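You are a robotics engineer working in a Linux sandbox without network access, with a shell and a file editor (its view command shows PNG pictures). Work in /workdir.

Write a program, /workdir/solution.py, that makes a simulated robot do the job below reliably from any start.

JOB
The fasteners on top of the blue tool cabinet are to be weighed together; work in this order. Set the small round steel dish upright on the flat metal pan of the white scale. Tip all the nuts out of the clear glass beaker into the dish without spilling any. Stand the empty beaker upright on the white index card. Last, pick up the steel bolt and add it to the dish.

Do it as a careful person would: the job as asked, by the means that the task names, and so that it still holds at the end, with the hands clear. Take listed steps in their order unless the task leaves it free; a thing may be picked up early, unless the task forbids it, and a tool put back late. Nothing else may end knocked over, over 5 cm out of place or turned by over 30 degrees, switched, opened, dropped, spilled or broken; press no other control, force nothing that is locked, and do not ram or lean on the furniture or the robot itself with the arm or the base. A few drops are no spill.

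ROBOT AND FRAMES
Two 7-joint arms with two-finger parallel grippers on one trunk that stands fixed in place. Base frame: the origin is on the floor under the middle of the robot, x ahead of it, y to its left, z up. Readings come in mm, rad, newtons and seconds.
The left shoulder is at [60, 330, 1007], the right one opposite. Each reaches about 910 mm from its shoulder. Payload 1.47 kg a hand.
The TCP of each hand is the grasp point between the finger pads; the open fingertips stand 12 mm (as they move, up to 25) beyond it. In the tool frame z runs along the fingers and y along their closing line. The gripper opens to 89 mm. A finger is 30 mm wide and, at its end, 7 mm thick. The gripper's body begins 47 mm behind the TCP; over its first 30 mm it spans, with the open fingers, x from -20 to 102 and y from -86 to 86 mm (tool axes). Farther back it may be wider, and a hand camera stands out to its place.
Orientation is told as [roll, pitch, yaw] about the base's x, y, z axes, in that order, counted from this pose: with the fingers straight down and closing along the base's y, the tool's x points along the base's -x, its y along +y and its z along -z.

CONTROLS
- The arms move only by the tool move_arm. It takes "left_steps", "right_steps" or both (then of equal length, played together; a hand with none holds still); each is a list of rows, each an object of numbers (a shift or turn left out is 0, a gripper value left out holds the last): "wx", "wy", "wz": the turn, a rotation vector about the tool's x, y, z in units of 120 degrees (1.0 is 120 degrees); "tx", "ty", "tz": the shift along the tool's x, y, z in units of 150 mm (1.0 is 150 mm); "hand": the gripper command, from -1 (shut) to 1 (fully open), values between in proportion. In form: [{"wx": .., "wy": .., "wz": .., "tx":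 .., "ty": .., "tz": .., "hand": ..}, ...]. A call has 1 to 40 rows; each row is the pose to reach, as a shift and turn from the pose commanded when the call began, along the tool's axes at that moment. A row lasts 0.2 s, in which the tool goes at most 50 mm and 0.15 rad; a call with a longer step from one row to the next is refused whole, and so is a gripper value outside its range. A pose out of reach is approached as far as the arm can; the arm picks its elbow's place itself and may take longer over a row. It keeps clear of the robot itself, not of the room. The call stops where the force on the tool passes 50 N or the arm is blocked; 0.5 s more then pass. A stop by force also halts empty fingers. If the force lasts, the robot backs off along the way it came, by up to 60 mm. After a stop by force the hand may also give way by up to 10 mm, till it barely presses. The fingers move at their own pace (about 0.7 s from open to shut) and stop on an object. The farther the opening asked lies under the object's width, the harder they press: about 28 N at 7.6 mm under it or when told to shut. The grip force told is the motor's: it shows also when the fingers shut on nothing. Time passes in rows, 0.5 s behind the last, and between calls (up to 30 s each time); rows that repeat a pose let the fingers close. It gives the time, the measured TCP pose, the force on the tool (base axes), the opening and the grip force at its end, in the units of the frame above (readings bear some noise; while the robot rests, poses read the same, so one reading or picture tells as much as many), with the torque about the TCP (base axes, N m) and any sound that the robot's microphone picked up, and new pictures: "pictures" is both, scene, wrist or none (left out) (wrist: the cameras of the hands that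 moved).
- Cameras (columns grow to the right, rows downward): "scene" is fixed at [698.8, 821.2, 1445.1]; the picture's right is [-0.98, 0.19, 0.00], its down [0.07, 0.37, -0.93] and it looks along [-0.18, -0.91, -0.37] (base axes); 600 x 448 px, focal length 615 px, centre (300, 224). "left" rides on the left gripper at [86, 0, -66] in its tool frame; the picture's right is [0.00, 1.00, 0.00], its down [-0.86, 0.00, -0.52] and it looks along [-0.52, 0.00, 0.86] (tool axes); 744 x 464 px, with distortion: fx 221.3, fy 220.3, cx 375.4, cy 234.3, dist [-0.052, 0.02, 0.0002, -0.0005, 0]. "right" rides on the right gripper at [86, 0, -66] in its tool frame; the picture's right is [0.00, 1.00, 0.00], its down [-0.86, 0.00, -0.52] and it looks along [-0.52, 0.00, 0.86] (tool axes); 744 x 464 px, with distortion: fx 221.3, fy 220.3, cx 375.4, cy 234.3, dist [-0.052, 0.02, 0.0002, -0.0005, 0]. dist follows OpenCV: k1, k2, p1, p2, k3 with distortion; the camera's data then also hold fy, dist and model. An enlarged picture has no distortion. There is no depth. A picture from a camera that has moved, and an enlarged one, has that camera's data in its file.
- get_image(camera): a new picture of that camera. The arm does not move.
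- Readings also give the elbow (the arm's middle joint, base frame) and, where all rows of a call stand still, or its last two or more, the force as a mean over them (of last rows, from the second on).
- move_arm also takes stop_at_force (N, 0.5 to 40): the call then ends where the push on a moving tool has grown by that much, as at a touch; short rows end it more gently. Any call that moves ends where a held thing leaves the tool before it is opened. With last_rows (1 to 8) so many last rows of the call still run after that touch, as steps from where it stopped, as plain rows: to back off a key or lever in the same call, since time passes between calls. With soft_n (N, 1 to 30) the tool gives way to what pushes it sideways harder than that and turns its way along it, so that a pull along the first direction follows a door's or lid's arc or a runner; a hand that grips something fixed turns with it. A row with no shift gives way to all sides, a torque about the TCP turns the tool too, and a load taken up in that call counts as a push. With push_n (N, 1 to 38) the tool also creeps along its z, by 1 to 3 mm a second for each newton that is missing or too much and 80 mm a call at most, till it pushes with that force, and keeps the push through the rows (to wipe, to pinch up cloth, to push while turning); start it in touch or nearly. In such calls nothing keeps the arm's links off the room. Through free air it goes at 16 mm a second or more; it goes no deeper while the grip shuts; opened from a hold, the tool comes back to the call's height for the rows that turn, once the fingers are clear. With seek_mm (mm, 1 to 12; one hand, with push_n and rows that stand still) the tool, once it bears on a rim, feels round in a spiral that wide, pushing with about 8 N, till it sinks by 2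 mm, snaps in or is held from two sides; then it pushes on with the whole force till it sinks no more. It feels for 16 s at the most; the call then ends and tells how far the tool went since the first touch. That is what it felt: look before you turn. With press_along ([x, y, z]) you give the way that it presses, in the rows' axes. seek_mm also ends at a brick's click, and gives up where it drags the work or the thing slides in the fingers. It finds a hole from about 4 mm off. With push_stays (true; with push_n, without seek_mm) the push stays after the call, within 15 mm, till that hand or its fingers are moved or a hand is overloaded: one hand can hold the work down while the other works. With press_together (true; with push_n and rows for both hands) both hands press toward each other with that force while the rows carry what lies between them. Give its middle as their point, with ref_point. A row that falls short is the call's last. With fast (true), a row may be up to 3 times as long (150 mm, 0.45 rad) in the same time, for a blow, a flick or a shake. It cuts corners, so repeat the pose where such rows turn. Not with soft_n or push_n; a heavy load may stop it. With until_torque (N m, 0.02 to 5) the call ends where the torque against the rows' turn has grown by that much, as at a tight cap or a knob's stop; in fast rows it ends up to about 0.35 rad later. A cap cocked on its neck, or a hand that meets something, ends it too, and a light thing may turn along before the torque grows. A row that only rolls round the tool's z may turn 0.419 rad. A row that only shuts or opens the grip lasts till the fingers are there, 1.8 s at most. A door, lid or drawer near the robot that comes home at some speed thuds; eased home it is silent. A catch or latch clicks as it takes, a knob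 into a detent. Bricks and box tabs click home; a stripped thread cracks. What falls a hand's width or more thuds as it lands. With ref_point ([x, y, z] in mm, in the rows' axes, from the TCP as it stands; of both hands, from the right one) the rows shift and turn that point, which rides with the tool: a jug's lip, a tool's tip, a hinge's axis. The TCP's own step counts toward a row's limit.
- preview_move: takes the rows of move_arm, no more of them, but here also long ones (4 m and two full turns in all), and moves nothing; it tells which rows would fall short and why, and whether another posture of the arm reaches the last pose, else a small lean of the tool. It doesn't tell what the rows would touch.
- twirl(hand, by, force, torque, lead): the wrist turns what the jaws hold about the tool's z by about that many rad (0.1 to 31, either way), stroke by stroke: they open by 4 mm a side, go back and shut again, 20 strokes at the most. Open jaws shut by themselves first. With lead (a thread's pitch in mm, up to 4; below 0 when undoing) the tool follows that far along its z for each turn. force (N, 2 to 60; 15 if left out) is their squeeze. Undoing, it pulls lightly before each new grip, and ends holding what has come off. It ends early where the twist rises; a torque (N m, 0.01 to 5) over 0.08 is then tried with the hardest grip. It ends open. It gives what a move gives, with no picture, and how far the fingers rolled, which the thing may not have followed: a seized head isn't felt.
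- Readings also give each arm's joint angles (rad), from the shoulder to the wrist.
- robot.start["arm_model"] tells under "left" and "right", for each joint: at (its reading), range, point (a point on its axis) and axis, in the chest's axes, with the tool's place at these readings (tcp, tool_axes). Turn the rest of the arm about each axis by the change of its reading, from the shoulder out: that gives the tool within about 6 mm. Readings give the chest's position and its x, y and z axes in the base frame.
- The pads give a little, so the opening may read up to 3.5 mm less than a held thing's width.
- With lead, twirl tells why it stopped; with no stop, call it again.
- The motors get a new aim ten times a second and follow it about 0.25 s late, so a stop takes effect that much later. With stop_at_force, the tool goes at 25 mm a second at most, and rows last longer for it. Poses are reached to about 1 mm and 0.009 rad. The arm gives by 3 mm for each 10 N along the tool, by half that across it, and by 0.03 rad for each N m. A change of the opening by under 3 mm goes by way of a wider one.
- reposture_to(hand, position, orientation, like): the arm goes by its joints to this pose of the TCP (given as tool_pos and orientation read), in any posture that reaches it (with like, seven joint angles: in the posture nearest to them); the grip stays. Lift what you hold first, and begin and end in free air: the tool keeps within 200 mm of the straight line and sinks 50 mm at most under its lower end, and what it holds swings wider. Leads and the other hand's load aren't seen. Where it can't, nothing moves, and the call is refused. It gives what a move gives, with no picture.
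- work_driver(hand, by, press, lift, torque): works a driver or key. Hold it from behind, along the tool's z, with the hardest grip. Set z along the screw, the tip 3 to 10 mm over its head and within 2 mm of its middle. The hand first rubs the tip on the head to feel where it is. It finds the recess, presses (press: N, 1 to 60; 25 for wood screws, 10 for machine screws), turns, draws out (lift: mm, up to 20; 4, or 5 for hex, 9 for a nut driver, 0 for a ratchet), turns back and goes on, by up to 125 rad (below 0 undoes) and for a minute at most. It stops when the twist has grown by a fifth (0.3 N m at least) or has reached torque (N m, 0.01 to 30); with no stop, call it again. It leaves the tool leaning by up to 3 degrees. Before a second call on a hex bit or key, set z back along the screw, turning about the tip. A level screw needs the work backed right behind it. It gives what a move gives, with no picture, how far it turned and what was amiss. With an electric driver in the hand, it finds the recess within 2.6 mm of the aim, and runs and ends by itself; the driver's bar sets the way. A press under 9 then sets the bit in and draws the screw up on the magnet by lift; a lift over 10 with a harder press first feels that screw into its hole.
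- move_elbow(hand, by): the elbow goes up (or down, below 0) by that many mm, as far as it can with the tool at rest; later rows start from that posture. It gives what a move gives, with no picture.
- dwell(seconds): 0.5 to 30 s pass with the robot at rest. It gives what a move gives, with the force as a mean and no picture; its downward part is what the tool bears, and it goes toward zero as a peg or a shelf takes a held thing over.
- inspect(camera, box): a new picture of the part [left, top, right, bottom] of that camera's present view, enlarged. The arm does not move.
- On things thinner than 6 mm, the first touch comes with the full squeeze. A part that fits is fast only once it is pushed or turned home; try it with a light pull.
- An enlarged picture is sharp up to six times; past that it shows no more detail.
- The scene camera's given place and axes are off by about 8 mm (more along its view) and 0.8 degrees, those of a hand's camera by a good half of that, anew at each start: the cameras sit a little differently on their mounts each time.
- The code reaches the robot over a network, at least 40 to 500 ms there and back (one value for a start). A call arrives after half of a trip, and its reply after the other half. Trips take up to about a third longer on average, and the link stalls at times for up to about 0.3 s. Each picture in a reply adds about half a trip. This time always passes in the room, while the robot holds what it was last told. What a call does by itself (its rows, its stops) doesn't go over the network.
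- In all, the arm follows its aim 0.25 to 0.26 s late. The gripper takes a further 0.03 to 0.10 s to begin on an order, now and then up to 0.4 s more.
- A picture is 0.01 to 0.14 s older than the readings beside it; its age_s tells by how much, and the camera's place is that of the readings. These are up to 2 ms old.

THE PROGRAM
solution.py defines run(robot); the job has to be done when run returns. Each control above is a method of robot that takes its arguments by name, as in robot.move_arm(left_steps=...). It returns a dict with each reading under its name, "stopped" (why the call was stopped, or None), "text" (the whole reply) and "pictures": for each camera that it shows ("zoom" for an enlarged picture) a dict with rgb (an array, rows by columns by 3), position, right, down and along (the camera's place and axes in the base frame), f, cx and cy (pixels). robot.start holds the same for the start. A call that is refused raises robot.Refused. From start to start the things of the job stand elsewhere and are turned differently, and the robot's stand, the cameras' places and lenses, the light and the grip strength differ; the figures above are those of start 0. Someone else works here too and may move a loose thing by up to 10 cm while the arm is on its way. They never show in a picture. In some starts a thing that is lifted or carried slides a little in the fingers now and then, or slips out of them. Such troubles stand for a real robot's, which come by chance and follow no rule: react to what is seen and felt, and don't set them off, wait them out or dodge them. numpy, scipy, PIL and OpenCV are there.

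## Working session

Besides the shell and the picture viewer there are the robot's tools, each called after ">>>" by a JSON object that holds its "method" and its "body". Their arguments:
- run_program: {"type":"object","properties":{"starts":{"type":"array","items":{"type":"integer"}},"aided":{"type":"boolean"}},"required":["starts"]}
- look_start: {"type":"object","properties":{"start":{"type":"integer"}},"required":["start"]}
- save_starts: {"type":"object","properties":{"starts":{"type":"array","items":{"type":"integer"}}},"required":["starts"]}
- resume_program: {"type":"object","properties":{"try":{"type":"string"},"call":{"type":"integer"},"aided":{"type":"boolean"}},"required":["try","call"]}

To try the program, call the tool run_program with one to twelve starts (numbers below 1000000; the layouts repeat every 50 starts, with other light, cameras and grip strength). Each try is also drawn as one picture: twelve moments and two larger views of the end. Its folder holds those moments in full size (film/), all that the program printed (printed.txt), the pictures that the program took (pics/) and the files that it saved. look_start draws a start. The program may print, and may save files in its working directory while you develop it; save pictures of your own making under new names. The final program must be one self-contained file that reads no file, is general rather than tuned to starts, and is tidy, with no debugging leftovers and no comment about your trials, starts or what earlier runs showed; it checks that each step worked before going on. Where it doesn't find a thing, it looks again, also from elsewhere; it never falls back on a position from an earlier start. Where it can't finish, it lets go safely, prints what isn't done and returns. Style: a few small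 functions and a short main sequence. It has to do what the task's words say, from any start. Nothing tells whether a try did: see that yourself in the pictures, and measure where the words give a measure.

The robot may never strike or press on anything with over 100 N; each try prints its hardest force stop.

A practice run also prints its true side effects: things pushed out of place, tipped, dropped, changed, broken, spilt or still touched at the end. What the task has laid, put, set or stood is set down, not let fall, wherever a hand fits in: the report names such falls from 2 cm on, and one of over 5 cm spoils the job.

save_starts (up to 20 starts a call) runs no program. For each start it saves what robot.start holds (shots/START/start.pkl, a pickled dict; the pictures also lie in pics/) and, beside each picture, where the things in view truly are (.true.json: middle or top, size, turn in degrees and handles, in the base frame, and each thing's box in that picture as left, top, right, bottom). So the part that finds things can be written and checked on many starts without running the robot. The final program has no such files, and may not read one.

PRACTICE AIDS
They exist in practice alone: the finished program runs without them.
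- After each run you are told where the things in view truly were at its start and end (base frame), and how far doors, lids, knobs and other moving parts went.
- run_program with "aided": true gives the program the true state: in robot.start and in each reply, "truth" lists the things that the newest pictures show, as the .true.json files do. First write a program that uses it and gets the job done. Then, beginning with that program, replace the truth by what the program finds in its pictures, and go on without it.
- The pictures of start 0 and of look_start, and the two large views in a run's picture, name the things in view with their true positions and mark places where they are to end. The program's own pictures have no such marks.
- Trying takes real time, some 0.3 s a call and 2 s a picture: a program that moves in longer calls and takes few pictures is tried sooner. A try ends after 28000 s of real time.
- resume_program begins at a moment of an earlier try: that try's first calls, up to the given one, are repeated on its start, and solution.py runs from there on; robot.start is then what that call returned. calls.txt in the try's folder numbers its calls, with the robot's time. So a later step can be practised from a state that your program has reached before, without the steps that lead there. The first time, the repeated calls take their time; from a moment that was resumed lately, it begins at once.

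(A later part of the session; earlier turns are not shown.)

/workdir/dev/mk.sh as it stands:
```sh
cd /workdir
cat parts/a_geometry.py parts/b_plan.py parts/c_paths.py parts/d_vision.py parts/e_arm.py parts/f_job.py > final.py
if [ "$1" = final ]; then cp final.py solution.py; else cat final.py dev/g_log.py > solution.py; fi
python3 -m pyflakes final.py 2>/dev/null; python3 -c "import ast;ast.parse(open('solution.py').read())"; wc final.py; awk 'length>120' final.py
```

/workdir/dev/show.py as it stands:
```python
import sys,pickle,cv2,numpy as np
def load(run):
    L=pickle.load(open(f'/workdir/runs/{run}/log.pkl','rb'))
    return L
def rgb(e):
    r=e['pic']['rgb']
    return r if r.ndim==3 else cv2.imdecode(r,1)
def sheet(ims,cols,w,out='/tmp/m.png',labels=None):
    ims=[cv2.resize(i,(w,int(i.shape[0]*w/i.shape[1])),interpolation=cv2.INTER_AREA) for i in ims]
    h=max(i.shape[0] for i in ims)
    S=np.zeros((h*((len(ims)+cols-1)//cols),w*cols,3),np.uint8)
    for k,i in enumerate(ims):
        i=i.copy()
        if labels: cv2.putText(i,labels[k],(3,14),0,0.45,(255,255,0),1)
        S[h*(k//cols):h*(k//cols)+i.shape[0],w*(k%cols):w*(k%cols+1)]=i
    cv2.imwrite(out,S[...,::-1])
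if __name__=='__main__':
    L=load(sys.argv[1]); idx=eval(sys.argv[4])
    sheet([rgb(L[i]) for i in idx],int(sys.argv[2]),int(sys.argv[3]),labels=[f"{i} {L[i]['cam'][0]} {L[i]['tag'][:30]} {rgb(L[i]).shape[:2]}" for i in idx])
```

```bash
cd /workdir && cat parts/d_vision.py
```

```text
# ---------------------------------------------------------------- pictures

CAMERA_SPREAD, FAINT_EDGE = (3, 3, 5, 0.4, 0.4, 0.4), 0.012


def sample(image, pixels):
    """The image's values at pixels; zero outside it."""
    flat = np.nan_to_num(pixels, nan=-9).astype(np.float32).reshape(-1, pixels.shape[-2], 2)
    return cv2.remap(image, flat, None, cv2.INTER_LINEAR).reshape(pixels.shape[:-1] + image.shape[2:])


def blur(image, sigma):
    return cv2.GaussianBlur(image, (0, 0), sigma)


def nudge(values):
    """The pose of a shift and a rotation vector in degrees."""
    return shift(*np.moveaxis(values[..., :3], -1, 0)) @ turn(values[..., 3:], 1.0)


def gripper_hulls(width):
    """Convex pieces, in tool axes, of what a hand's camera sees of its own gripper."""
    tip, hulls = fingertip(width), [grid((-24, 32), (-52, 52), (-47, -60))]
    for side in (-1, 1):
        hulls.append(grid((-16, 16), side * (width / 2 + np.array([0, 9])), (tip - 2, tip - 42)))
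        hulls.append(np.vstack([grid((-17, 17), side * (width / 2 + np.array([0, 25])), (tip - 37, tip - 56)),
                                grid((-17, 17), side * np.array([15, 60]), [-72])]))
    return hulls


class Picture:
    """An undistorted picture from a hand's camera, whose told pose is off by the hand's correction.

    free marks what is not hidden; edges holds the doubled direction of the edges, whatever their contrast.
    """

    def __init__(self, data, correction, hidden):
        self.rgb, self.focal, self.centre = data["rgb"], data["f"], np.array([data["cx"], data["cy"]])
        axes = Rotation.from_matrix(np.transpose([data["right"], data["down"], data["along"]]))
        self.told, self.correction = shift(*data["position"]) @ turn(axes.as_rotvec(True), 1.0), correction
        self.free = np.ones(self.rgb.shape[:2], np.float32)
        self.free = self.without(hidden)
        gray = blur(self.rgb.mean(2, dtype=np.float32), 0.7) + 15
        dx, dy = (cv2.Sobel(gray, -1, *order, scale=1 / 8) for order in ((1, 0), (0, 1)))
        energy = blur(dx * dx + dy * dy, 1)
        energy += 2 * np.median(energy) + (FAINT_EDGE * blur(gray, 3)) ** 2
        self.edges = blur(np.dstack([dx * dx - dy * dy, 2 * dx * dy]), 1) / energy[..., None]

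    @property
    def pose(self):
        return self.told @ self.correction

    def project(self, points):
        local = carry(np.linalg.inv(self.pose), points)
        return self.centre + self.focal * local[..., :2] / np.where(local[..., 2:] > 5, local[..., 2:], np.nan)

    def without(self, hulls):
        """The free part of the picture, less the silhouettes of the convex hulls."""
        free = self.free.copy()
        for pixels in map(self.project, hulls):
            pixels = np.clip(pixels[np.isfinite(pixels[:, 0])], -9999, 9999).astype(np.int32)
            if len(pixels):
                cv2.fillConvexPoly(free, cv2.convexHull(pixels), 0)
                cv2.polylines(free, [cv2.convexHull(pixels)], True, 0, 5)
        return free


def matched_rays(pictures):
    """For each two pictures, the rays to the features that both show."""
    sift, features = cv2.SIFT_create(1500, contrastThreshold=0.01, enable_precise_upscale=True), []
    for picture in pictures:
        spots, looks = sift.detectAndCompute(picture.rgb, np.uint8(picture.free))
        if len(spots) > 10:
            rays = (np.array([spot.pt for spot in spots]) - picture.centre) / picture.focal
            features.append((picture, np.c_[rays, np.ones(len(rays))], np.sqrt(looks / looks.sum(1, keepdims=True))))
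    for (a, rays_a, looks_a), (b, rays_b, looks_b) in combinations(features, 2):
        sure = [best for best, second in cv2.BFMatcher().knnMatch(looks_a, looks_b, 2)
                if best.distance < 0.75 * second.distance]
        if sure and distance(a.told, b.told) > 40:
            yield a, b, rays_a[[match.queryIdx for match in sure]], rays_b[[match.trainIdx for match in sure]]


def ray_misses(a, b, rays_a, rays_b):
    """By how many pixels the matched rays of two pictures miss each other."""
    relative = np.linalg.inv(a.pose) @ b.pose
    essential = np.cross(relative[:3, 3], relative[:3, :3].T).T
    lines_a, lines_b = rays_b @ essential.T, rays_a @ essential
    slopes = np.hstack([lines_a[:, :2] / a.focal, lines_b[:, :2] / b.focal])
    return (rays_a * lines_a).sum(1) / np.linalg.norm(slopes, axis=1)


def calibrate(pictures, corrections):
    """Set the cameras' corrections such that the rays to matched features meet."""
    def misses(values, pairs):
        for correction, change in zip(corrections, nudge(values.reshape(-1, 6) * CAMERA_SPREAD)):
            correction[:] = change
        return np.concatenate([0.3 * values] + [ray_misses(*pair) for pair in pairs])

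    matches, values = list(matched_rays(pictures)), np.zeros(6 * len(corrections))
    for limit in (12, 2, 1):
        near = [np.abs(ray_misses(*pair)) < limit for pair in matches]
        pairs = [(a, b, rays_a[keep], rays_b[keep]) for (a, b, rays_a, rays_b), keep in zip(matches, near)]
        values = least_squares(misses, values, args=(pairs,), loss="soft_l1", f_scale=0.3).x
        misses(values, [])


# ---------------------------------------------------------------- outlines
# An outline is a pair of point sets: points on a thing's edges, and the same a little farther along them.

def ring(radius, height, count):
    angles = np.arange(count) * 360 / count
    return np.stack([turn(Z, angles + ahead)[:, :3, 0] * radius + Z * height for ahead in (0, 1)])


def line(start, end, count):
    parts = np.linspace(0.08, 0.92, count)[:, None]
    return np.stack([start + (parts + ahead) * np.subtract(end, start) for ahead in (0, 0.005)])


def rectangle(middle, size, count):
    corners = np.array([(-1, -1, 0), (1, -1, 0), (1, 1, 0), (-1, 1, 0)]) * (*size, 0) / 2 + middle
    return np.hstack([line(corners[k - 1], corners[k], count) for k in range(4)])


OUTLINES = {
    "cabinet": np.hstack([rectangle((0, 0, 10), CABINET, 25), rectangle((0, 0, 12), np.subtract(CABINET, 18), 25)]),
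    "pan": np.hstack([rectangle((0, 0, -2), PAN, 12), rectangle((150, -40, -15), (31, 110), 3),
                      line((177, -129, -17), (177, 129, -17), 12)]),
    "dish": np.hstack([ring(74.7, 41.5, 56), ring(63.5, 12, 28)]),
    "beaker": np.hstack([ring(34.4, 94, 48), ring(33.1, -1, 24)]),
    "card": rectangle((0, 0, 2), CARD, 12),
    "bolt": np.hstack([line((-24, side, 9), (24, side, 9), 10) for side in (-5, 5)]),
    "nut": np.hstack([ring(4.5, 11, 14), ring(9.3, 11, 14)])}


def agreement(pictures, outline, poses, slack=0.3):
    """For each pose, how well the outline lies on the pictures' edges, give or take slack pixels; 1 at best."""
    total = seen = 0
    for picture in pictures:
        pixels, ahead = (picture.project(carry(poses, points)) for points in outline)
        x, y = np.moveaxis(np.nan_to_num(ahead - pixels, nan=1), -1, 0)
        edges, free = sample(blur(picture.edges, slack), pixels), sample(picture.free, pixels)
        across = (edges[..., 0] * (y * y - x * x) - edges[..., 1] * 2 * x * y) / (x * x + y * y + 1e-9)
        total, seen = total + (free * across).mean(-1), seen + free.mean(-1)
    return total / np.maximum(seen, 0.6 * len(pictures) ** 0.7)


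def settle(pictures, outline, pose, spread, count=200):
    """The score and pose of the outline's best fit near pose; spread tells how far it may be shifted and turned."""
    values = RANDOM.normal(size=(5 * count, 6))
    for slack in (3, 2, 1.5, 1, 1, 1):
        scores = agreement(pictures, outline, pose @ nudge(values * spread), slack) - 0.002 * (values ** 2).sum(1)
        best = values[np.argsort(-scores)[:count // 10]]
        values = RANDOM.multivariate_normal(best.mean(0), 1.5 * np.cov(best.T), count)
    pose = pose @ nudge(best.mean(0) * spread)
    return agreement(pictures, outline, pose[None])[0], pose


# ---------------------------------------------------------------- patches
# A patch is a rectangle that stands out from its border in a view from straight above.

def inside(points, pose, size):
    return (np.abs((points - pose[:3, 3]) @ pose[:3, :2]) < np.divide(size, 2)).all(-1)


def lattice(centre, reach, step):
    """A square of level points round the place of centre."""
    steps = np.arange(-(reach // step), reach // step + 1) * step
    return grid(steps, steps, [0]).reshape(len(steps), -1, 3) + centre[:3, 3]


def top_view(pictures, points, patch, hulls, wanted):
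    """The pictures' joint verdict, from -1 to 1, on whether each wanted point belongs to the patch."""
    total = seen = np.zeros(points.shape[:2], np.float32)
    for picture in pictures:
        pixels = picture.project(points)
        free = (sample(picture.without(hulls), pixels) > 0.99) & wanted
        if free.any():
            light = np.log(sample(picture.rgb, pixels) + np.float32(15))
            total, seen = total + free * np.clip(patch.verdict(light, free), -1, 1), seen + free
    return np.where(seen > 0, total / np.maximum(seen, 1), np.float32(patch.unseen))


def mat_not_rim(light, free):
    colour = light[..., 2] - light[..., 0]
    blue = np.clip((colour - np.median(colour[free]) - 0.1) / 0.2, 0, 1)
    dark = np.clip((np.percentile(light[free], 70) - 0.6 - light.mean(-1)) / 0.3, 0, 1)
    return (1 - blue) * dark - blue


def lighter_than_mat(by):
    """Goes by the red channel, in which the cabinet's blue rim is as dark as the mat."""
    return lambda light, free: (light[..., 0] - np.percentile(light[..., 0][free], 20) - by) / 0.2


def rougher_than_pan(light, free):
    gray, weight = light.mean(-1), np.float32(free)
    smooth = blur(gray * weight, 2) / (blur(weight, 2) + 1e-6)
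    return blur(np.abs(gray - smooth) * weight, 1) / 0.05 - 1


Patch = namedtuple("Patch", "size border height step verdict unseen")
PATCHES = {
    "cabinet": Patch(np.subtract(CABINET, 20), 10, CABINET_LIP, 6, mat_not_rim, 0),
    "pan": Patch((290, 262), 20, 50, 5, lighter_than_mat(0.5), 0),
    "card": Patch(CARD, 8, 2, 3, lighter_than_mat(0.8), 0),
    "bolt": Patch((BOLT_LENGTH, 11), 7, 12, 2, lighter_than_mat(0.45), -0.6),
    "bolt on pan": Patch((60, 18), 7, 9, 2, rougher_than_pan, -0.6)}


def best_patch(field, points, patch, yaws):
    """The score and pose of the rectangle that best holds the field's high values, with low ones along its border."""
    step = points[1, 0, 0] - points[0, 0, 0]
    local, best = lattice(np.eye(4), np.hypot(*patch.size) / 2 + 1.5 * patch.border, step), (-1, None)
    for yaw in yaws:
        beyond = (np.abs(local @ turn(Z, yaw)[:3, :2]) - np.divide(patch.size, 2)).max(-1)
        core, wide = (np.clip(0.5 - (beyond - margin) / step, 0, 1) for margin in (0, patch.border))
        kernel = (core / core.sum() - (wide - core) / (wide - core).sum()) / 2
        scores = cv2.filter2D(field, -1, kernel, borderType=cv2.BORDER_CONSTANT)
        peak = np.unravel_index(scores.argmax(), scores.shape)
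        if scores[peak] > best[0]:
            best = scores[peak], shift(*points[peak]) @ turn(Z, yaw)
    return best


def find_patch(patch, pictures, near, reach, hulls=(), ground=None):
    """The score and pose of the patch on the level of near, within the rectangle ground; coarsely, then finely."""
    radius = np.hypot(*patch.size) / 2 + patch.border
    yaw_step, pose = np.degrees(2 * patch.step / radius), near @ shift(z=patch.height)
    for step, yaws in ((patch.step, np.arange(-90, 90, yaw_step)), (patch.step / 2, np.linspace(-1, 1, 9) * yaw_step)):
        points = lattice(pose, reach + radius, step)
        wanted = ground is None or inside(points, *ground)
        field = top_view(pictures, points, patch, hulls, wanted)
        score, pose = best_patch(field, points, patch, heading(pose[:3, 0]) + yaws)
        reach = 10 * patch.step
    return score, pose @ shift(z=-patch.height)


# ---------------------------------------------------------------- finding the things

def hull(name, pose):
    """Points whose convex hull holds the thing."""
    if name in ("dish", "beaker"):
        radius, height = (DISH_RADIUS + 4, DISH_HEIGHT) if name == "dish" else (BEAKER_RADIUS + 3, BEAKER_HEIGHT)
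        return carry(pose, np.vstack([ring(radius, 0, 16)[0], ring(radius, height, 16)[0]]))
    size, middle = {"pan": ((*SCALE, PAN_HEIGHT), (PAN_TO_SCALE, 0, -PAN_HEIGHT / 2)), "card": ((*CARD, 2), Z)}[name]
    return carry(pose, grid(*np.outer(np.add(size, (6, 6, 0)), (-0.5, 0.5))) + middle)


def hulls_of(world, *names):
    return [hull(name, world[name]) for name in names if name in world]


def mat_of(world):
    return world["cabinet"], np.subtract(CABINET, 22)


def first(pair):
    return pair[0]


def sweep(pictures, outline, poses, slack):
    """The score and the one of many poses at which the outline fits best."""
    scores = np.concatenate([agreement(pictures, outline, part, slack) for part in np.array_split(poses, 4)])
    return scores.max(), poses[scores.argmax()]


def disc(radius, step, yaws=(0,)):
    """Level poses that fill a circle, each with all the yaws."""
    spots = lattice(np.eye(4), radius, step).reshape(-1, 3)
    return (shift(*spots[np.linalg.norm(spots, axis=1) <= radius].T)[:, None] @ turn(Z, yaws)).reshape(-1, 4, 4)


def footholds(world, near, reach, step):
    """Upright poses round near, on the mat or on the pan."""
    spots = lattice(raised(near, MAT), reach, step).reshape(-1, 3)
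    spots = spots[inside(spots, world["cabinet"], np.subtract(CABINET, 60))]
    spots[inside(spots, world["pan"], PAN), 2] += PAN_HEIGHT
    return shift(*spots.T)


def seek_cabinet(pictures, world, near, reach):
    score, pose = find_patch(PATCHES["cabinet"], pictures, near, reach)
    pose = pose @ turn(Z, 180.0 * (pose[:2, 0] @ pose[:2, 3] < 0))
    return score, settle(pictures, OUTLINES["cabinet"], pose, (4, 4, 0, 0, 0, 0.5))[1]


def seek_pan(pictures, world, near, reach):
    """The scale is nearly square, so the pan may lie towards any of its sides."""
    body = find_patch(PATCHES["pan"], pictures, raised(near, MAT), reach, (), mat_of(world))[1]
    yaws = np.add.outer((0, 90, 180, 270), np.arange(-12, 13, 3)).ravel()
    poses = body @ disc(60, 6, yaws) @ shift(-PAN_TO_SCALE, 0, PAN_HEIGHT)
    pose = sweep(pictures, OUTLINES["pan"][:, ::2], poses, 3)[1]
    return settle(pictures, OUTLINES["pan"], pose, (4, 4, 0, 0, 0, 1.5), 100)


def seek_round(name, pictures, world, near, reach):
    pose = sweep(pictures, OUTLINES[name][:, ::2], footholds(world, near, reach, 2 + reach / 130), 1.5)[1]
    return settle(pictures, OUTLINES[name], pose, (2, 2, 0, 0, 0, 0), 100)


def seek_card(pictures, world, near, reach):
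    patch = find_patch(PATCHES["card"], pictures, near, reach, hulls_of(world, "pan", "dish"), mat_of(world))[1]
    poses = [patch, world["card"]] if "card" in world else [patch]
    return max((settle(pictures, OUTLINES["card"], pose, (2, 2, 0, 0, 0, 1.5), 100) for pose in poses), key=first)


def seek_bolt(pictures, world, near, reach):
    """On the mat, or on the pan if it has fallen there; against the steel it scores lower."""
    hulls, pan = hulls_of(world, "dish", "beaker"), (world["pan"], np.subtract(PAN, 16))
    score, pose = find_patch(PATCHES["bolt on pan"], pictures, raised(near, MAT + PAN_HEIGHT), reach, hulls, pan)
    hulls += hulls_of(world, "pan", "card")
    on_mat = find_patch(PATCHES["bolt"], pictures, raised(near, MAT), reach, hulls, mat_of(world))
    return max(on_mat, (1.6 * score, pose), key=first)


# For each thing the way to seek it, and the least score that counts as a find.
SEEKERS = {"cabinet": (seek_cabinet, 0.3), "pan": (seek_pan, 0.72), "dish": (partial(seek_round, "dish"), 0.5),
           "beaker": (partial(seek_round, "beaker"), 0.36), "card": (seek_card, 0.55), "bolt": (seek_bolt, 0.4)}


def find(name, pictures, world, near, reach):
    """Seek the thing within reach of near and enter its pose in world; tells whether it was found."""
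    seek, least = SEEKERS[name]
    score, pose = seek(pictures, world, near, reach)
    if score > least:
        world[name] = pose
    return score > least


def see_hold(picture, name, tool, hold):
    """The hold in which the picture shows the thing, which may have sagged between the pads; None if it shows none."""
    spread = {"dish": (5, 3, 5, 3, 7, 3), "beaker": (5, 1, 5, 1, 7, 1)}[name]
    outline, down = carry(np.linalg.inv(hold), OUTLINES[name]), tool[:3, 1] * tool[2, 1] - Z
    fits = [settle([picture], outline, shift(*sag * down) @ tool, spread, 400) for sag in range(0, 50, 12)]
    score, seeming = max(fits, key=first)
    return hold @ np.linalg.inv(seeming) @ tool if score > 0.55 else None


def shows_nut(picture, beaker):
    """Whether a nut lies on the bottom of the beaker."""
    return sweep([picture], OUTLINES["nut"], beaker @ disc(26, 1), 0.5)[0] > 0.56


def shows_stray_nut(pictures, world):
    """Whether a nut lies beside the dish, on the pan or on the mat."""
    views = [copy(picture) for picture in pictures]
    for view in views:
        view.free = view.without(hulls_of(world, "dish", "beaker", "card"))
    return sweep(views, OUTLINES["nut"], footholds(world, world["dish"], 260, 2), 0.5)[0] > 0.5


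def shows_bolt(pictures, dish):
    """Whether the bolt lies in the dish."""
    poses = disc(39, 1.5, np.arange(0, 180, 6))
    fits = np.linalg.norm(carry(poses, np.outer((-24, 24), X)), axis=-1).max(1) < 46
    return sweep(pictures, OUTLINES["bolt"], dish @ shift(z=DISH_FLOOR + 2) @ poses[fits], 1)[0] > 0.68
```

```bash
cd /workdir && sh dev/mk.sh final && cmp final.py solution.py && cp -r parts old/parts_v2 && cp final.py old/final_v2.py && grep -n "open(\|pickle\|import" solution.py; md5sum solution.py
```

```text
 1177  6620 54019 final.py
5:from collections import namedtuple
6:from copy import copy
7:from functools import partial
8:from itertools import combinations
10:import cv2
11:import numpy as np
12:from scipy.optimize import least_squares
13:from scipy.spatial.transform import Rotation
afd75e710c9dd35958e86f38ffb85822  solution.py
```

>>> {"method": "run_program", "body": {"starts": [248,207,210,229,236,242,203,215,221,226]}}

```text
start 248: the program ran to its end; ended at 319 s after 143 calls; force stops 0; side effects: none; picture: runs/022_start248/film.png
truly, at the start (base frame, mm): steel parts dish middle [779.0, -241.0, 981.0], turned 105.0 degrees; bench scale pan top [710.0, 140.0, 1030.0], turned -90.0 degrees; lab beaker middle [630.0, -162.0, 1007.0], turned 90.0 degrees; card top [499.0, -218.0, 962.0], turned 100.0 degrees; bolt middle [455.0, 71.0, 969.0], turned 94.0 degrees; nut dish top [779.0, -241.0, 974.0], turned 105.0 degrees; index card middle [499.0, -218.0, 961.0], turned -76.0 degrees
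truly, at the end (base frame, mm): steel parts dish middle [701.0, 130.0, 1051.0], turned 118.0 degrees; bench scale pan top [710.0, 140.0, 1030.0], turned -90.0 degrees; lab beaker middle [500.0, -220.0, 1010.0], turned 108.0 degrees; nut middle [655.0, 99.0, 1052.0], turned -5.0 degrees; nut middle [719.0, 150.0, 1048.0], turned 128.0 degrees; nut middle [692.0, 111.0, 1048.0], turned 73.0 degrees; card top [499.0, -218.0, 962.0], turned 100.0 degrees; bolt middle [696.0, 132.0, 1057.0], turned -106.0 degrees; nut dish top [701.0, 130.0, 1044.0], turned 118.0 degrees; insulating tape middle [298.0, -590.0, 869.0], turned -90.0 degrees; tester power switch middle [526.0, -605.0, 910.0], turned to -30.0 degrees (shut -30.0, open 30.0); cell tester plug middle [586.0, -495.0, 916.0], turned -90.0 degrees; tester mode dial middle [527.0, -697.0, 910.0], turned to -66.0 degrees (shut -66.0, open 66.0); marker pen middle [268.0, -800.0, 869.0], turned -82.0 degrees
truly, parts that move: tester power switch turns from -30 (shut) to 30 (open) degrees: -30 at the start, -30 to -30 on the way, -30 at the end; tester mode dial turns from -66 (shut) to 66 (open) degrees: -66 at the start, -66 to -66 on the way, -66 at the end; scale power key slides from 0 (shut) to 2 (open) mm: -0 at the start, -0 to -0 on the way, -0 at the end; top tool cabinet drawer slides from 0 (shut) to 375 (open) mm: 0 at the start, 0 to 0 on the way, 0 at the end; scale tare key slides from 0 (shut) to 2 (open) mm: -0 at the start, -0 to -0 on the way, -0 at the end; first aid cabinet door turns from 0 (shut) to 105 (open) degrees: 0 at the start, 0 to 0 on the way, 0 at the end; second tool cabinet drawer slides from 0 (shut) to 375 (open) mm: 0 at the start, 0 to 0 on the way, 0 at the end; third tool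 cabinet drawer slides from 0 (shut) to 375 (open) mm: 0 at the start, 0 to 0 on the way, 0 at the end
Looking again: the dish is no longer where it was

start 207: the program ran to its end; ended at 261 s after 122 calls; force stops 0; side effects: none; picture: runs/022_start207/film.png
truly, at the start (base frame, mm): steel parts dish middle [429.0, -602.0, 981.0], turned 32.0 degrees; bench scale pan top [625.0, -305.0, 1031.0], turned -135.0 degrees; lab beaker middle [362.0, -455.0, 1007.0], turned 45.0 degrees; card top [245.0, -550.0, 962.0], turned -118.0 degrees; bolt middle [412.0, -357.0, 969.0], turned 130.0 degrees; nut dish top [429.0, -602.0, 974.0], turned 32.0 degrees
truly, at the end (base frame, mm): steel parts dish middle [629.0, -302.0, 1052.0], turned 80.0 degrees; bench scale pan top [625.0, -305.0, 1031.0], turned -135.0 degrees; lab beaker middle [244.0, -550.0, 1010.0], turned 18.0 degrees; nut middle [625.0, -309.0, 1049.0], turned 127.0 degrees; nut middle [642.0, -262.0, 1053.0], turned 23.0 degrees; nut middle [614.0, -277.0, 1053.0], turned -12.0 degrees; nut middle [660.0, -297.0, 1053.0], turned -74.0 degrees; card top [245.0, -550.0, 962.0], turned -118.0 degrees; bolt middle [623.0, -298.0, 1059.0], turned 77.0 degrees; nut dish top [629.0, -302.0, 1045.0], turned 80.0 degrees; index card middle [245.0, -550.0, 961.0], turned 66.0 degrees; top tool cabinet drawer middle [452.0, -424.0, 872.0], slid to 0.0 (shut 0.0, open 375.0); cell tester plug middle [135.0, -764.0, 916.0], turned -135.0 degrees
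truly, parts that move: top tool cabinet drawer slides from 0 (shut) to 375 (open) mm: 0 at the start, 0 to 0 on the way, 0 at the end; scale power key slides from 0 (shut) to 2 (open) mm: -0 at the start, -0 to -0 on the way, -0 at the end; scale tare key slides from 0 (shut) to 2 (open) mm: -0 at the start, -0 to -0 on the way, -0 at the end; second tool cabinet drawer slides from 0 (shut) to 375 (open) mm: 0 at the start, 0 to 0 on the way, 0 at the end; first aid cabinet door turns from 0 (shut) to 105 (open) degrees: 0 at the start, 0 to 0 on the way, 0 at the end; tester power switch turns from -30 (shut) to 30 (open) degrees: -30 at the start, -30 to -30 on the way, -30 at the end; third tool cabinet drawer slides from 0 (shut) to 375 (open) mm: 0 at the start, 0 to 0 on the way, 0 at the end; fourth tool cabinet drawer slides from 0 (shut) to 375 (open) mm: 0 at the start, 0 to 0 on the way, 0 at the end

start 210: the program ran to its end; ended at 247 s after 121 calls; force stops 0; side effects: none; picture: runs/022_start210/film.png
truly, at the start (base frame, mm): steel parts dish middle [766.0, -212.0, 981.0], turned 134.0 degrees; bench scale pan top [645.0, 190.0, 1030.0], turned -90.0 degrees; lab beaker middle [565.0, -112.0, 1007.0], turned 90.0 degrees; card top [475.0, -64.0, 962.0], turned 86.0 degrees; bolt middle [423.0, 106.0, 969.0], turned 105.0 degrees; nut dish top [766.0, -212.0, 974.0], turned 134.0 degrees; index card middle [475.0, -64.0, 961.0], turned -90.0 degrees
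truly, at the end (base frame, mm): steel parts dish middle [634.0, 188.0, 1051.0], turned 167.0 degrees; bench scale pan top [645.0, 190.0, 1030.0], turned -90.0 degrees; lab beaker middle [475.0, -64.0, 1010.0], turned 76.0 degrees; nut middle [616.0, 190.0, 1052.0], turned 124.0 degrees; nut middle [652.0, 190.0, 1048.0], turned -168.0 degrees; nut middle [638.0, 220.0, 1048.0], turned -150.0 degrees; nut middle [647.0, 206.0, 1052.0], turned 59.0 degrees; card top [475.0, -64.0, 962.0], turned 86.0 degrees; bolt middle [628.0, 186.0, 1050.0], turned 130.0 degrees; nut dish top [634.0, 188.0, 1044.0], turned 167.0 degrees; insulating tape middle [248.0, -540.0, 869.0], turned -90.0 degrees; tester power switch middle [476.0, -555.0, 910.0], turned to -30.0 degrees (shut -30.0, open 30.0); tester mode dial middle [476.0, -647.0, 910.0], turned to -66.0 degrees (shut -66.0, open 66.0); cell tester plug middle [536.0, -445.0, 916.0], turned -90.0 degrees; marker pen middle [218.0, -750.0, 869.0], turned -82.0 degrees; tester start button middle [481.0, -725.0, 910.0], slid to -0.0 (shut 0.0, open 4.0)
truly, parts that move: tester power switch turns from -30 (shut) to 30 (open) degrees: -30 at the start, -30 to -30 on the way, -30 at the end; tester mode dial turns from -66 (shut) to 66 (open) degrees: -66 at the start, -66 to -66 on the way, -66 at the end; tester start button slides from 0 (shut) to 4 (open) mm: -0 at the start, -0 to -0 on the way, -0 at the end; scale power key slides from 0 (shut) to 2 (open) mm: -0 at the start, -0 to -0 on the way, -0 at the end; top tool cabinet drawer slides from 0 (shut) to 375 (open) mm: 0 at the start, 0 to 0 on the way, 0 at the end; scale tare key slides from 0 (shut) to 2 (open) mm: -0 at the start, -0 to -0 on the way, -0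 at the end; first aid cabinet door turns from 0 (shut) to 105 (open) degrees: 0 at the start, 0 to 0 on the way, 0 at the end; second tool cabinet drawer slides from 0 (shut) to 375 (open) mm: 0 at the start, 0 to 0 on the way, 0 at the end

start 229: the program ran to its end; ended at 259 s after 121 calls; force stops 0; side effects: none; picture: runs/022_start229/film.png
truly, at the start (base frame, mm): steel parts dish middle [822.0, -94.0, 981.0], turned 82.0 degrees; bench scale pan top [706.0, 190.0, 1030.0], turned -90.0 degrees; lab beaker middle [626.0, -112.0, 1007.0], turned 90.0 degrees; card top [645.0, -239.0, 962.0], turned 177.0 degrees; bolt middle [468.0, 169.0, 969.0], turned -108.0 degrees; nut dish top [822.0, -94.0, 974.0], turned 82.0 degrees; index card middle [645.0, -239.0, 961.0], turned 2.0 degrees
truly, at the end (base frame, mm): steel parts dish middle [703.0, 187.0, 1051.0], turned 89.0 degrees; bench scale pan top [706.0, 190.0, 1030.0], turned -90.0 degrees; lab beaker middle [644.0, -241.0, 1010.0], turned 86.0 degrees; nut middle [675.0, 212.0, 1052.0], turned -67.0 degrees; nut middle [719.0, 174.0, 1048.0], turned 142.0 degrees; nut middle [682.0, 233.0, 1048.0], turned -166.0 degrees; nut middle [755.0, 200.0, 1052.0], turned -138.0 degrees; card top [645.0, -239.0, 962.0], turned 177.0 degrees; bolt middle [708.0, 185.0, 1053.0], turned -122.0 degrees; nut dish top [703.0, 187.0, 1044.0], turned 89.0 degrees; insulating tape middle [298.0, -540.0, 869.0], turned -90.0 degrees; tester power switch middle [526.0, -555.0, 910.0], turned to -30.0 degrees (shut -30.0, open 30.0); marker pen middle [268.0, -750.0, 869.0], turned -82.0 degrees; tester mode dial middle [526.0, -647.0, 910.0], turned to -66.0 degrees (shut -66.0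, open 66.0); cell tester plug middle [586.0, -445.0, 916.0], turned -90.0 degrees
truly, parts that move: tester power switch turns from -30 (shut) to 30 (open) degrees: -30 at the start, -30 to -30 on the way, -30 at the end; tester mode dial turns from -66 (shut) to 66 (open) degrees: -66 at the start, -66 to -66 on the way, -66 at the end; top tool cabinet drawer slides from 0 (shut) to 375 (open) mm: 0 at the start, 0 to 0 on the way, 0 at the end; scale power key slides from 0 (shut) to 2 (open) mm: -0 at the start, -0 to -0 on the way, -0 at the end; scale tare key slides from 0 (shut) to 2 (open) mm: -0 at the start, -0 to -0 on the way, -0 at the end; first aid cabinet door turns from 0 (shut) to 105 (open) degrees: 0 at the start, 0 to 0 on the way, 0 at the end; second tool cabinet drawer slides from 0 (shut) to 375 (open) mm: 0 at the start, 0 to 0 on the way, 0 at the end; third tool cabinet drawer slides from 0 (shut) to 375 (open) mm: 0 at the start, 0 to 0 on the way, 0 at the end

start 236: the program ran to its end; ended at 438 s after 187 calls; force stops 0; side effects: none; picture: runs/022_start236/film.png
truly, at the start (base frame, mm): steel parts dish middle [772.0, -197.0, 981.0], turned -49.0 degrees; bench scale pan top [677.0, 190.0, 1030.0], turned -90.0 degrees; lab beaker middle [597.0, -112.0, 1007.0], turned 90.0 degrees; card top [582.0, -224.0, 962.0], turned -159.0 degrees; bolt middle [756.0, -50.0, 969.0], turned -45.0 degrees; nut dish top [772.0, -197.0, 974.0], turned -49.0 degrees; index card middle [582.0, -224.0, 961.0], turned 25.0 degrees
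truly, at the end (base frame, mm): steel parts dish middle [670.0, 181.0, 1051.0], turned -10.0 degrees; bench scale pan top [677.0, 190.0, 1030.0], turned -90.0 degrees; lab beaker middle [581.0, -222.0, 1010.0], turned 97.0 degrees; nut middle [629.0, 184.0, 1048.0], turned -159.0 degrees; nut middle [665.0, 223.0, 1052.0], turned 154.0 degrees; nut middle [658.0, 235.0, 1052.0], turned -13.0 degrees; nut middle [684.0, 151.0, 1048.0], turned 136.0 degrees; card top [582.0, -223.0, 962.0], turned -159.0 degrees; bolt middle [666.0, 174.0, 1057.0], turned -42.0 degrees; nut dish top [670.0, 181.0, 1044.0], turned -10.0 degrees; insulating tape middle [298.0, -540.0, 869.0], turned -90.0 degrees; tester power switch middle [526.0, -555.0, 910.0], turned to -30.0 degrees (shut -30.0, open 30.0); marker pen middle [268.0, -750.0, 869.0], turned -82.0 degrees; tester mode dial middle [527.0, -647.0, 910.0], turned to -66.0 degrees (shut -66.0, open 66.0); cell tester plug middle [586.0, -445.0, 916.0], turned -90.0 degrees
truly, parts that move: tester power switch turns from -30 (shut) to 30 (open) degrees: -30 at the start, -30 to -30 on the way, -30 at the end; tester mode dial turns from -66 (shut) to 66 (open) degrees: -66 at the start, -66 to -66 on the way, -66 at the end; scale power key slides from 0 (shut) to 2 (open) mm: -0 at the start, -0 to -0 on the way, -0 at the end; scale tare key slides from 0 (shut) to 2 (open) mm: -0 at the start, -0 to -0 on the way, -0 at the end; top tool cabinet drawer slides from 0 (shut) to 375 (open) mm: 0 at the start, 0 to 0 on the way, 0 at the end; first aid cabinet door turns from 0 (shut) to 105 (open) degrees: 0 at the start, 0 to 0 on the way, 0 at the end; second tool cabinet drawer slides from 0 (shut) to 375 (open) mm: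 0 at the start, 0 to 0 on the way, 0 at the end; third tool cabinet drawer slides from 0 (shut) to 375 (open) mm: 0 at the start, 0 to 0 on the way, 0 at the end
Looking again: the fingers have not closed on the bolt as they should
Looking again: the fingers have not closed on the bolt as they should

start 242: the program ran to its end; ended at 343 s after 144 calls; force stops 0; side effects: none; picture: runs/022_start242/film.png
truly, at the start (base frame, mm): steel parts dish middle [707.0, -154.0, 981.0], turned -77.0 degrees; bench scale pan top [595.0, 140.0, 1030.0], turned -90.0 degrees; lab beaker middle [515.0, -162.0, 1007.0], turned 90.0 degrees; card top [532.0, -277.0, 962.0], turned 7.0 degrees; bolt middle [439.0, -139.0, 969.0], turned -141.0 degrees; nut dish top [707.0, -154.0, 974.0], turned -77.0 degrees; index card middle [532.0, -277.0, 961.0], turned -169.0 degrees; bench scale middle [627.0, 140.0, 995.0], turned 90.0 degrees; top tool cabinet drawer middle [519.0, -30.0, 872.0], slid to 0.0 (shut 0.0, open 375.0)
truly, at the end (base frame, mm): steel parts dish middle [590.0, 139.0, 1051.0], turned -49.0 degrees; bench scale pan top [595.0, 140.0, 1030.0], turned -90.0 degrees; lab beaker middle [531.0, -276.0, 1010.0], turned 33.0 degrees; nut middle [570.0, 148.0, 1052.0], turned -105.0 degrees; nut middle [607.0, 151.0, 1048.0], turned -162.0 degrees; nut middle [559.0, 158.0, 1048.0], turned 72.0 degrees; nut middle [605.0, 135.0, 1052.0], turned 165.0 degrees; card top [533.0, -277.0, 962.0], turned 7.0 degrees; bolt middle [579.0, 139.0, 1051.0], turned -100.0 degrees; nut dish top [590.0, 139.0, 1044.0], turned -49.0 degrees; insulating tape middle [248.0, -590.0, 869.0], turned -90.0 degrees; tester power switch middle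 [476.0, -605.0, 910.0], turned to -30.0 degrees (shut -30.0, open 30.0); cell tester plug middle [536.0, -495.0, 916.0], turned -90.0 degrees; tester mode dial middle [477.0, -697.0, 910.0], turned to -66.0 degrees (shut -66.0, open 66.0); index card middle [533.0, -277.0, 961.0], turned -169.0 degrees; marker pen middle [218.0, -800.0, 869.0], turned -82.0 degrees
truly, parts that move: top tool cabinet drawer slides from 0 (shut) to 375 (open) mm: 0 at the start, 0 to 0 on the way, 0 at the end; tester power switch turns from -30 (shut) to 30 (open) degrees: -30 at the start, -30 to -30 on the way, -30 at the end; tester mode dial turns from -66 (shut) to 66 (open) degrees: -66 at the start, -66 to -66 on the way, -66 at the end; scale power key slides from 0 (shut) to 2 (open) mm: -0 at the start, -0 to -0 on the way, -0 at the end; scale tare key slides from 0 (shut) to 2 (open) mm: -0 at the start, -0 to -0 on the way, -0 at the end; first aid cabinet door turns from 0 (shut) to 105 (open) degrees: 0 at the start, 0 to 0 on the way, 0 at the end; second tool cabinet drawer slides from 0 (shut) to 375 (open) mm: 0 at the start, 0 to 0 on the way, 0 at the end; third tool cabinet drawer slides from 0 (shut) to 375 (open) mm: 0 at the start, 0 to 0 on the way, 0 at the end
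Looking again: the dish is no longer where it was

start 203: the program ran to its end; ended at 312 s after 122 calls; force stops 0; side effects: none; picture: runs/022_start203/film.png
truly, at the start (base frame, mm): steel parts dish middle [753.0, -231.0, 981.0], turned 99.0 degrees; bench scale pan top [637.0, 140.0, 1030.0], turned -90.0 degrees; lab beaker middle [557.0, -162.0, 1007.0], turned 90.0 degrees; card top [528.0, -58.0, 962.0], turned 7.0 degrees; bolt middle [455.0, 45.0, 969.0], turned -97.0 degrees; nut dish top [753.0, -231.0, 974.0], turned 99.0 degrees; index card middle [528.0, -58.0, 961.0], turned -169.0 degrees; bench scale middle [669.0, 140.0, 995.0], turned 90.0 degrees
truly, at the end (base frame, mm): steel parts dish middle [643.0, 175.0, 1051.0], turned 142.0 degrees; bench scale pan top [637.0, 140.0, 1030.0], turned -90.0 degrees; lab beaker middle [526.0, -58.0, 1010.0], turned 134.0 degrees; nut middle [622.0, 162.0, 1052.0], turned -77.0 degrees; nut middle [628.0, 183.0, 1048.0], turned -96.0 degrees; nut middle [655.0, 145.0, 1048.0], turned 53.0 degrees; nut middle [611.0, 208.0, 1052.0], turned 101.0 degrees; card top [528.0, -58.0, 962.0], turned 7.0 degrees; bolt middle [646.0, 169.0, 1052.0], turned -103.0 degrees; nut dish top [643.0, 175.0, 1044.0], turned 142.0 degrees; insulating tape middle [248.0, -590.0, 869.0], turned -90.0 degrees; tester power switch middle [476.0, -605.0, 910.0], turned to -30.0 degrees (shut -30.0, open 30.0); cell tester plug middle [536.0, -495.0, 916.0], turned -90.0 degrees; tester mode dial middle [477.0, -697.0, 910.0], turned to -66.0 degrees (shut -66.0, open 66.0); marker pen middle [218.0, -800.0, 869.0], turned -82.0 degrees
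truly, parts that move: tester power switch turns from -30 (shut) to 30 (open) degrees: -30 at the start, -30 to -30 on the way, -30 at the end; tester mode dial turns from -66 (shut) to 66 (open) degrees: -66 at the start, -66 to -66 on the way, -66 at the end; scale power key slides from 0 (shut) to 2 (open) mm: -0 at the start, -0 to -0 on the way, -0 at the end; scale tare key slides from 0 (shut) to 2 (open) mm: -0 at the start, -0 to -0 on the way, -0 at the end; top tool cabinet drawer slides from 0 (shut) to 375 (open) mm: 0 at the start, 0 to 0 on the way, 0 at the end; first aid cabinet door turns from 0 (shut) to 105 (open) degrees: 0 at the start, 0 to 0 on the way, 0 at the end; second tool cabinet drawer slides from 0 (shut) to 375 (open) mm: 0 at the start, 0 to 0 on the way, 0 at the end; third tool cabinet drawer slides from 0 (shut) to 375 (open) mm: 0 at the start, 0 to 0 on the way, 0 at the end

start 215: the program ran to its end; ended at 325 s after 153 calls; force stops 0; side effects: none; picture: runs/022_start215/film.png
truly, at the start (base frame, mm): steel parts dish middle [762.0, -160.0, 981.0], turned 179.0 degrees; bench scale pan top [674.0, 190.0, 1030.0], turned -90.0 degrees; lab beaker middle [594.0, -112.0, 1007.0], turned 90.0 degrees; card top [583.0, -217.0, 962.0], turned -168.0 degrees; bolt middle [493.0, 87.0, 969.0], turned -46.0 degrees; nut dish top [762.0, -160.0, 974.0], turned 179.0 degrees; index card middle [583.0, -217.0, 961.0], turned 16.0 degrees
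truly, at the end (base frame, mm): steel parts dish middle [663.0, 181.0, 1051.0], turned -157.0 degrees; bench scale pan top [674.0, 190.0, 1030.0], turned -90.0 degrees; lab beaker middle [583.0, -216.0, 1010.0], turned 49.0 degrees; nut middle [640.0, 194.0, 1048.0], turned 40.0 degrees; nut middle [702.0, 210.0, 1048.0], turned -120.0 degrees; nut middle [651.0, 211.0, 1048.0], turned -69.0 degrees; nut middle [621.0, 188.0, 1048.0], turned 32.0 degrees; card top [583.0, -217.0, 962.0], turned -168.0 degrees; bolt middle [665.0, 160.0, 1051.0], turned 0.0 degrees; nut dish top [663.0, 181.0, 1044.0], turned -157.0 degrees; insulating tape middle [298.0, -540.0, 869.0], turned -90.0 degrees; tester power switch middle [526.0, -555.0, 910.0], turned to -30.0 degrees (shut -30.0, open 30.0); marker pen middle [268.0, -750.0, 869.0], turned -82.0 degrees; tester mode dial middle [527.0, -647.0, 910.0], turned to -66.0 degrees (shut -66.0, open 66.0); cell tester plug middle [586.0, -445.0, 916.0], turned -90.0 degrees
truly, parts that move: tester power switch turns from -30 (shut) to 30 (open) degrees: -30 at the start, -30 to -30 on the way, -30 at the end; tester mode dial turns from -66 (shut) to 66 (open) degrees: -66 at the start, -66 to -66 on the way, -66 at the end; scale power key slides from 0 (shut) to 2 (open) mm: -0 at the start, -0 to -0 on the way, -0 at the end; scale tare key slides from 0 (shut) to 2 (open) mm: -0 at the start, -0 to -0 on the way, -0 at the end; top tool cabinet drawer slides from 0 (shut) to 375 (open) mm: 0 at the start, 0 to 0 on the way, 0 at the end; first aid cabinet door turns from 0 (shut) to 105 (open) degrees: 0 at the start, 0 to 0 on the way, 0 at the end; second tool cabinet drawer slides from 0 (shut) to 375 (open) mm: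 0 at the start, 0 to 0 on the way, 0 at the end; third tool cabinet drawer slides from 0 (shut) to 375 (open) mm: 0 at the start, 0 to 0 on the way, 0 at the end
Looking again: the bolt is not between the fingers

start 221: the program ran to its end; ended at 263 s after 123 calls; force stops 0; side effects: none; picture: runs/022_start221/film.png
truly, at the start (base frame, mm): steel parts dish middle [787.0, -163.0, 981.0], turned 43.0 degrees; bench scale pan top [713.0, 190.0, 1031.0], turned -90.0 degrees; lab beaker middle [633.0, -112.0, 1007.0], turned 90.0 degrees; card top [518.0, -76.0, 962.0], turned 163.0 degrees; bolt middle [617.0, -245.0, 969.0], turned 22.0 degrees; nut dish top [787.0, -163.0, 974.0], turned 43.0 degrees; index card middle [518.0, -76.0, 961.0], turned -13.0 degrees
truly, at the end (base frame, mm): steel parts dish middle [711.0, 184.0, 1052.0], turned 45.0 degrees; bench scale pan top [713.0, 190.0, 1031.0], turned -90.0 degrees; lab beaker middle [516.0, -78.0, 1010.0], turned 83.0 degrees; nut middle [697.0, 184.0, 1049.0], turned -124.0 degrees; nut middle [694.0, 231.0, 1049.0], turned 173.0 degrees; nut middle [682.0, 137.0, 1053.0], turned -49.0 degrees; nut middle [750.0, 203.0, 1049.0], turned -127.0 degrees; card top [518.0, -76.0, 962.0], turned 163.0 degrees; bolt middle [720.0, 180.0, 1050.0], turned 39.0 degrees; nut dish top [711.0, 184.0, 1045.0], turned 45.0 degrees; insulating tape middle [298.0, -540.0, 869.0], turned -90.0 degrees; tester power switch middle [526.0, -555.0, 910.0], turned to -30.0 degrees (shut -30.0, open 30.0); marker pen middle [268.0, -750.0, 869.0], turned -82.0 degrees; tester mode dial middle [526.0, -647.0, 910.0], turned to -66.0 degrees (shut -66.0, open 66.0); cell tester plug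 middle [586.0, -445.0, 916.0], turned -90.0 degrees
truly, parts that move: tester power switch turns from -30 (shut) to 30 (open) degrees: -30 at the start, -30 to -30 on the way, -30 at the end; tester mode dial turns from -66 (shut) to 66 (open) degrees: -66 at the start, -66 to -66 on the way, -66 at the end; top tool cabinet drawer slides from 0 (shut) to 375 (open) mm: 0 at the start, 0 to 0 on the way, 0 at the end; scale power key slides from 0 (shut) to 2 (open) mm: -0 at the start, -0 to -0 on the way, -0 at the end; scale tare key slides from 0 (shut) to 2 (open) mm: -0 at the start, -0 to -0 on the way, -0 at the end; first aid cabinet door turns from 0 (shut) to 105 (open) degrees: 0 at the start, 0 to 0 on the way, 0 at the end; second tool cabinet drawer slides from 0 (shut) to 375 (open) mm: 0 at the start, 0 to 0 on the way, 0 at the end; third tool cabinet drawer slides from 0 (shut) to 375 (open) mm: 0 at the start, 0 to 0 on the way, 0 at the end

start 226: the program ran to its end; ended at 355 s after 164 calls; force stops 0; side effects: none; picture: runs/022_start226/film.png
truly, at the start (base frame, mm): steel parts dish middle [810.0, -23.0, 981.0], turned 167.0 degrees; bench scale pan top [653.0, 240.0, 1030.0], turned -90.0 degrees; lab beaker middle [573.0, -62.0, 1007.0], turned 90.0 degrees; card top [648.0, -191.0, 962.0], turned -16.0 degrees; bolt middle [642.0, -64.0, 969.0], turned 99.0 degrees; nut dish top [810.0, -23.0, 974.0], turned 167.0 degrees
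truly, at the end (base frame, mm): steel parts dish middle [647.0, 235.0, 1051.0], turned -166.0 degrees; bench scale pan top [653.0, 240.0, 1030.0], turned -90.0 degrees; lab beaker middle [645.0, -192.0, 1010.0], turned 85.0 degrees; nut middle [618.0, 274.0, 1048.0], turned 98.0 degrees; nut middle [647.0, 236.0, 1056.0], turned -111.0 degrees; nut middle [646.0, 292.0, 1052.0], turned 176.0 degrees; nut middle [647.0, 234.0, 1048.0], turned -113.0 degrees; card top [648.0, -191.0, 962.0], turned -16.0 degrees; bolt middle [645.0, 238.0, 1066.0], turned 121.0 degrees; nut dish top [647.0, 235.0, 1044.0], turned -166.0 degrees; insulating tape middle [298.0, -490.0, 869.0], turned -90.0 degrees; marker pen middle [268.0, -700.0, 869.0], turned -82.0 degrees; tester power switch middle [526.0, -505.0, 910.0], turned to -30.0 degrees (shut -30.0, open 30.0); tester mode dial middle [526.0, -597.0, 910.0], turned to -66.0 degrees (shut -66.0, open 66.0); tester start button middle [531.0, -675.0, 910.0], slid to -0.0 (shut 0.0, open 4.0)
truly, parts that move: tester power switch turns from -30 (shut) to 30 (open) degrees: -30 at the start, -30 to -30 on the way, -30 at the end; tester mode dial turns from -66 (shut) to 66 (open) degrees: -66 at the start, -66 to -66 on the way, -66 at the end; tester start button slides from 0 (shut) to 4 (open) mm: -0 at the start, -0 to -0 on the way, -0 at the end; scale power key slides from 0 (shut) to 2 (open) mm: -0 at the start, -0 to -0 on the way, -0 at the end; scale tare key slides from 0 (shut) to 2 (open) mm: -0 at the start, -0 to -0 on the way, -0 at the end; top tool cabinet drawer slides from 0 (shut) to 375 (open) mm: 0 at the start, 0 to 0 on the way, 0 at the end; first aid cabinet door turns from 0 (shut) to 105 (open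) degrees: 0 at the start, 0 to 0 on the way, 0 at the end; second tool cabinet drawer slides from 0 (shut) to 375 (open) mm: 0 at the start, 0 to 0 on the way, 0 at the end
Looking again: no clear way on with the beaker in hand
```

```bash
cd /workdir && cat dev/dishes.py; cat dev/tr.sh; ls runs/022_start248 runs/022_start248/pics | head -30; tail -5 runs/022_start236/calls.txt
```

```text
"""python3 dev/dishes.py RUN x y [RUN x y ...] : the dish as the last hand pictures show it"""
import sys,glob,json,cv2,numpy as np
sys.path.insert(0,'/workdir/dev')
from show import sheet
ims=[];lab=[]
a=sys.argv[1:]
for run,x,y in zip(a[::3],a[1::3],a[2::3]):
    P=np.array([float(x),float(y),1050]); c=[]
    for f in sorted(glob.glob(f'/workdir/runs/{run}/pics/*_zoom.json'))[-9:]:
        d=json.load(open(f)); d=d.get('camera',d) if 'position' not in d else d
        v=P-d['position']; z=v@d['along']
        u=np.array([d['cx']+d['f']*(v@d['right'])/z,d['cy']+d['f']*(v@d['down'])/z]); r=int(d['f']*95/z)
        if z>0 and r<u[0]<744-r and r*.6<u[1]<330: c.append((-v[2]/np.linalg.norm(v)**2,f,u,r))
    for _,f,u,r in sorted(c,key=lambda t:-t[0])[:4]:
        ims.append(cv2.resize(cv2.getRectSubPix(cv2.imread(f[:-4]+'png')[...,::-1].copy(),(2*r,2*r),tuple(map(float,u))),(300,300),interpolation=cv2.INTER_CUBIC)); lab.append(run+' '+f[-13:-10])
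    while len(ims)%4: ims.append(np.zeros((300,300,3),np.uint8)); lab.append('')
sheet(ims,4,300,labels=lab)
# compact trace: sh dev/tr.sh RUN [from-call] [to-call]
awk -v a=${2:-0} -v b=${3:-9999} '/^#/{n=substr($1,2)+0} n>=a&&n<=b' runs/$1/trace.txt | grep -v "survey/views\|~ nuts\| pic[0-9]" | sed 's/ q \[[^]]*\]//; s/\.0\([],]\)/\1/g; s/ t=[0-9.]*$//; s/set_dish_on_scale/dish/; s/stand_beaker_on_card/stand/; s/^      /  /' | cut -c1-150
runs/022_start248:
calls.txt
film
film.png
pics
printed.txt
solution.py

runs/022_start248/pics:
000_left.json
000_left.png
000_right.json
000_right.png
000_scene.json
000_scene.png
001_zoom.json
001_zoom.png
002_zoom.json
002_zoom.png
006_zoom.json
006_zoom.png
009_zoom.json
009_zoom.png
011_zoom.json
011_zoom.png
013_zoom.json
013_zoom.png
017_zoom.json
017_zoom.png
019_zoom.json
183 420.6 s reposture_to
184 420.7 s inspect
185 423.3 s reposture_to
186 423.4 s inspect
187 438.3 s reposture_to
```

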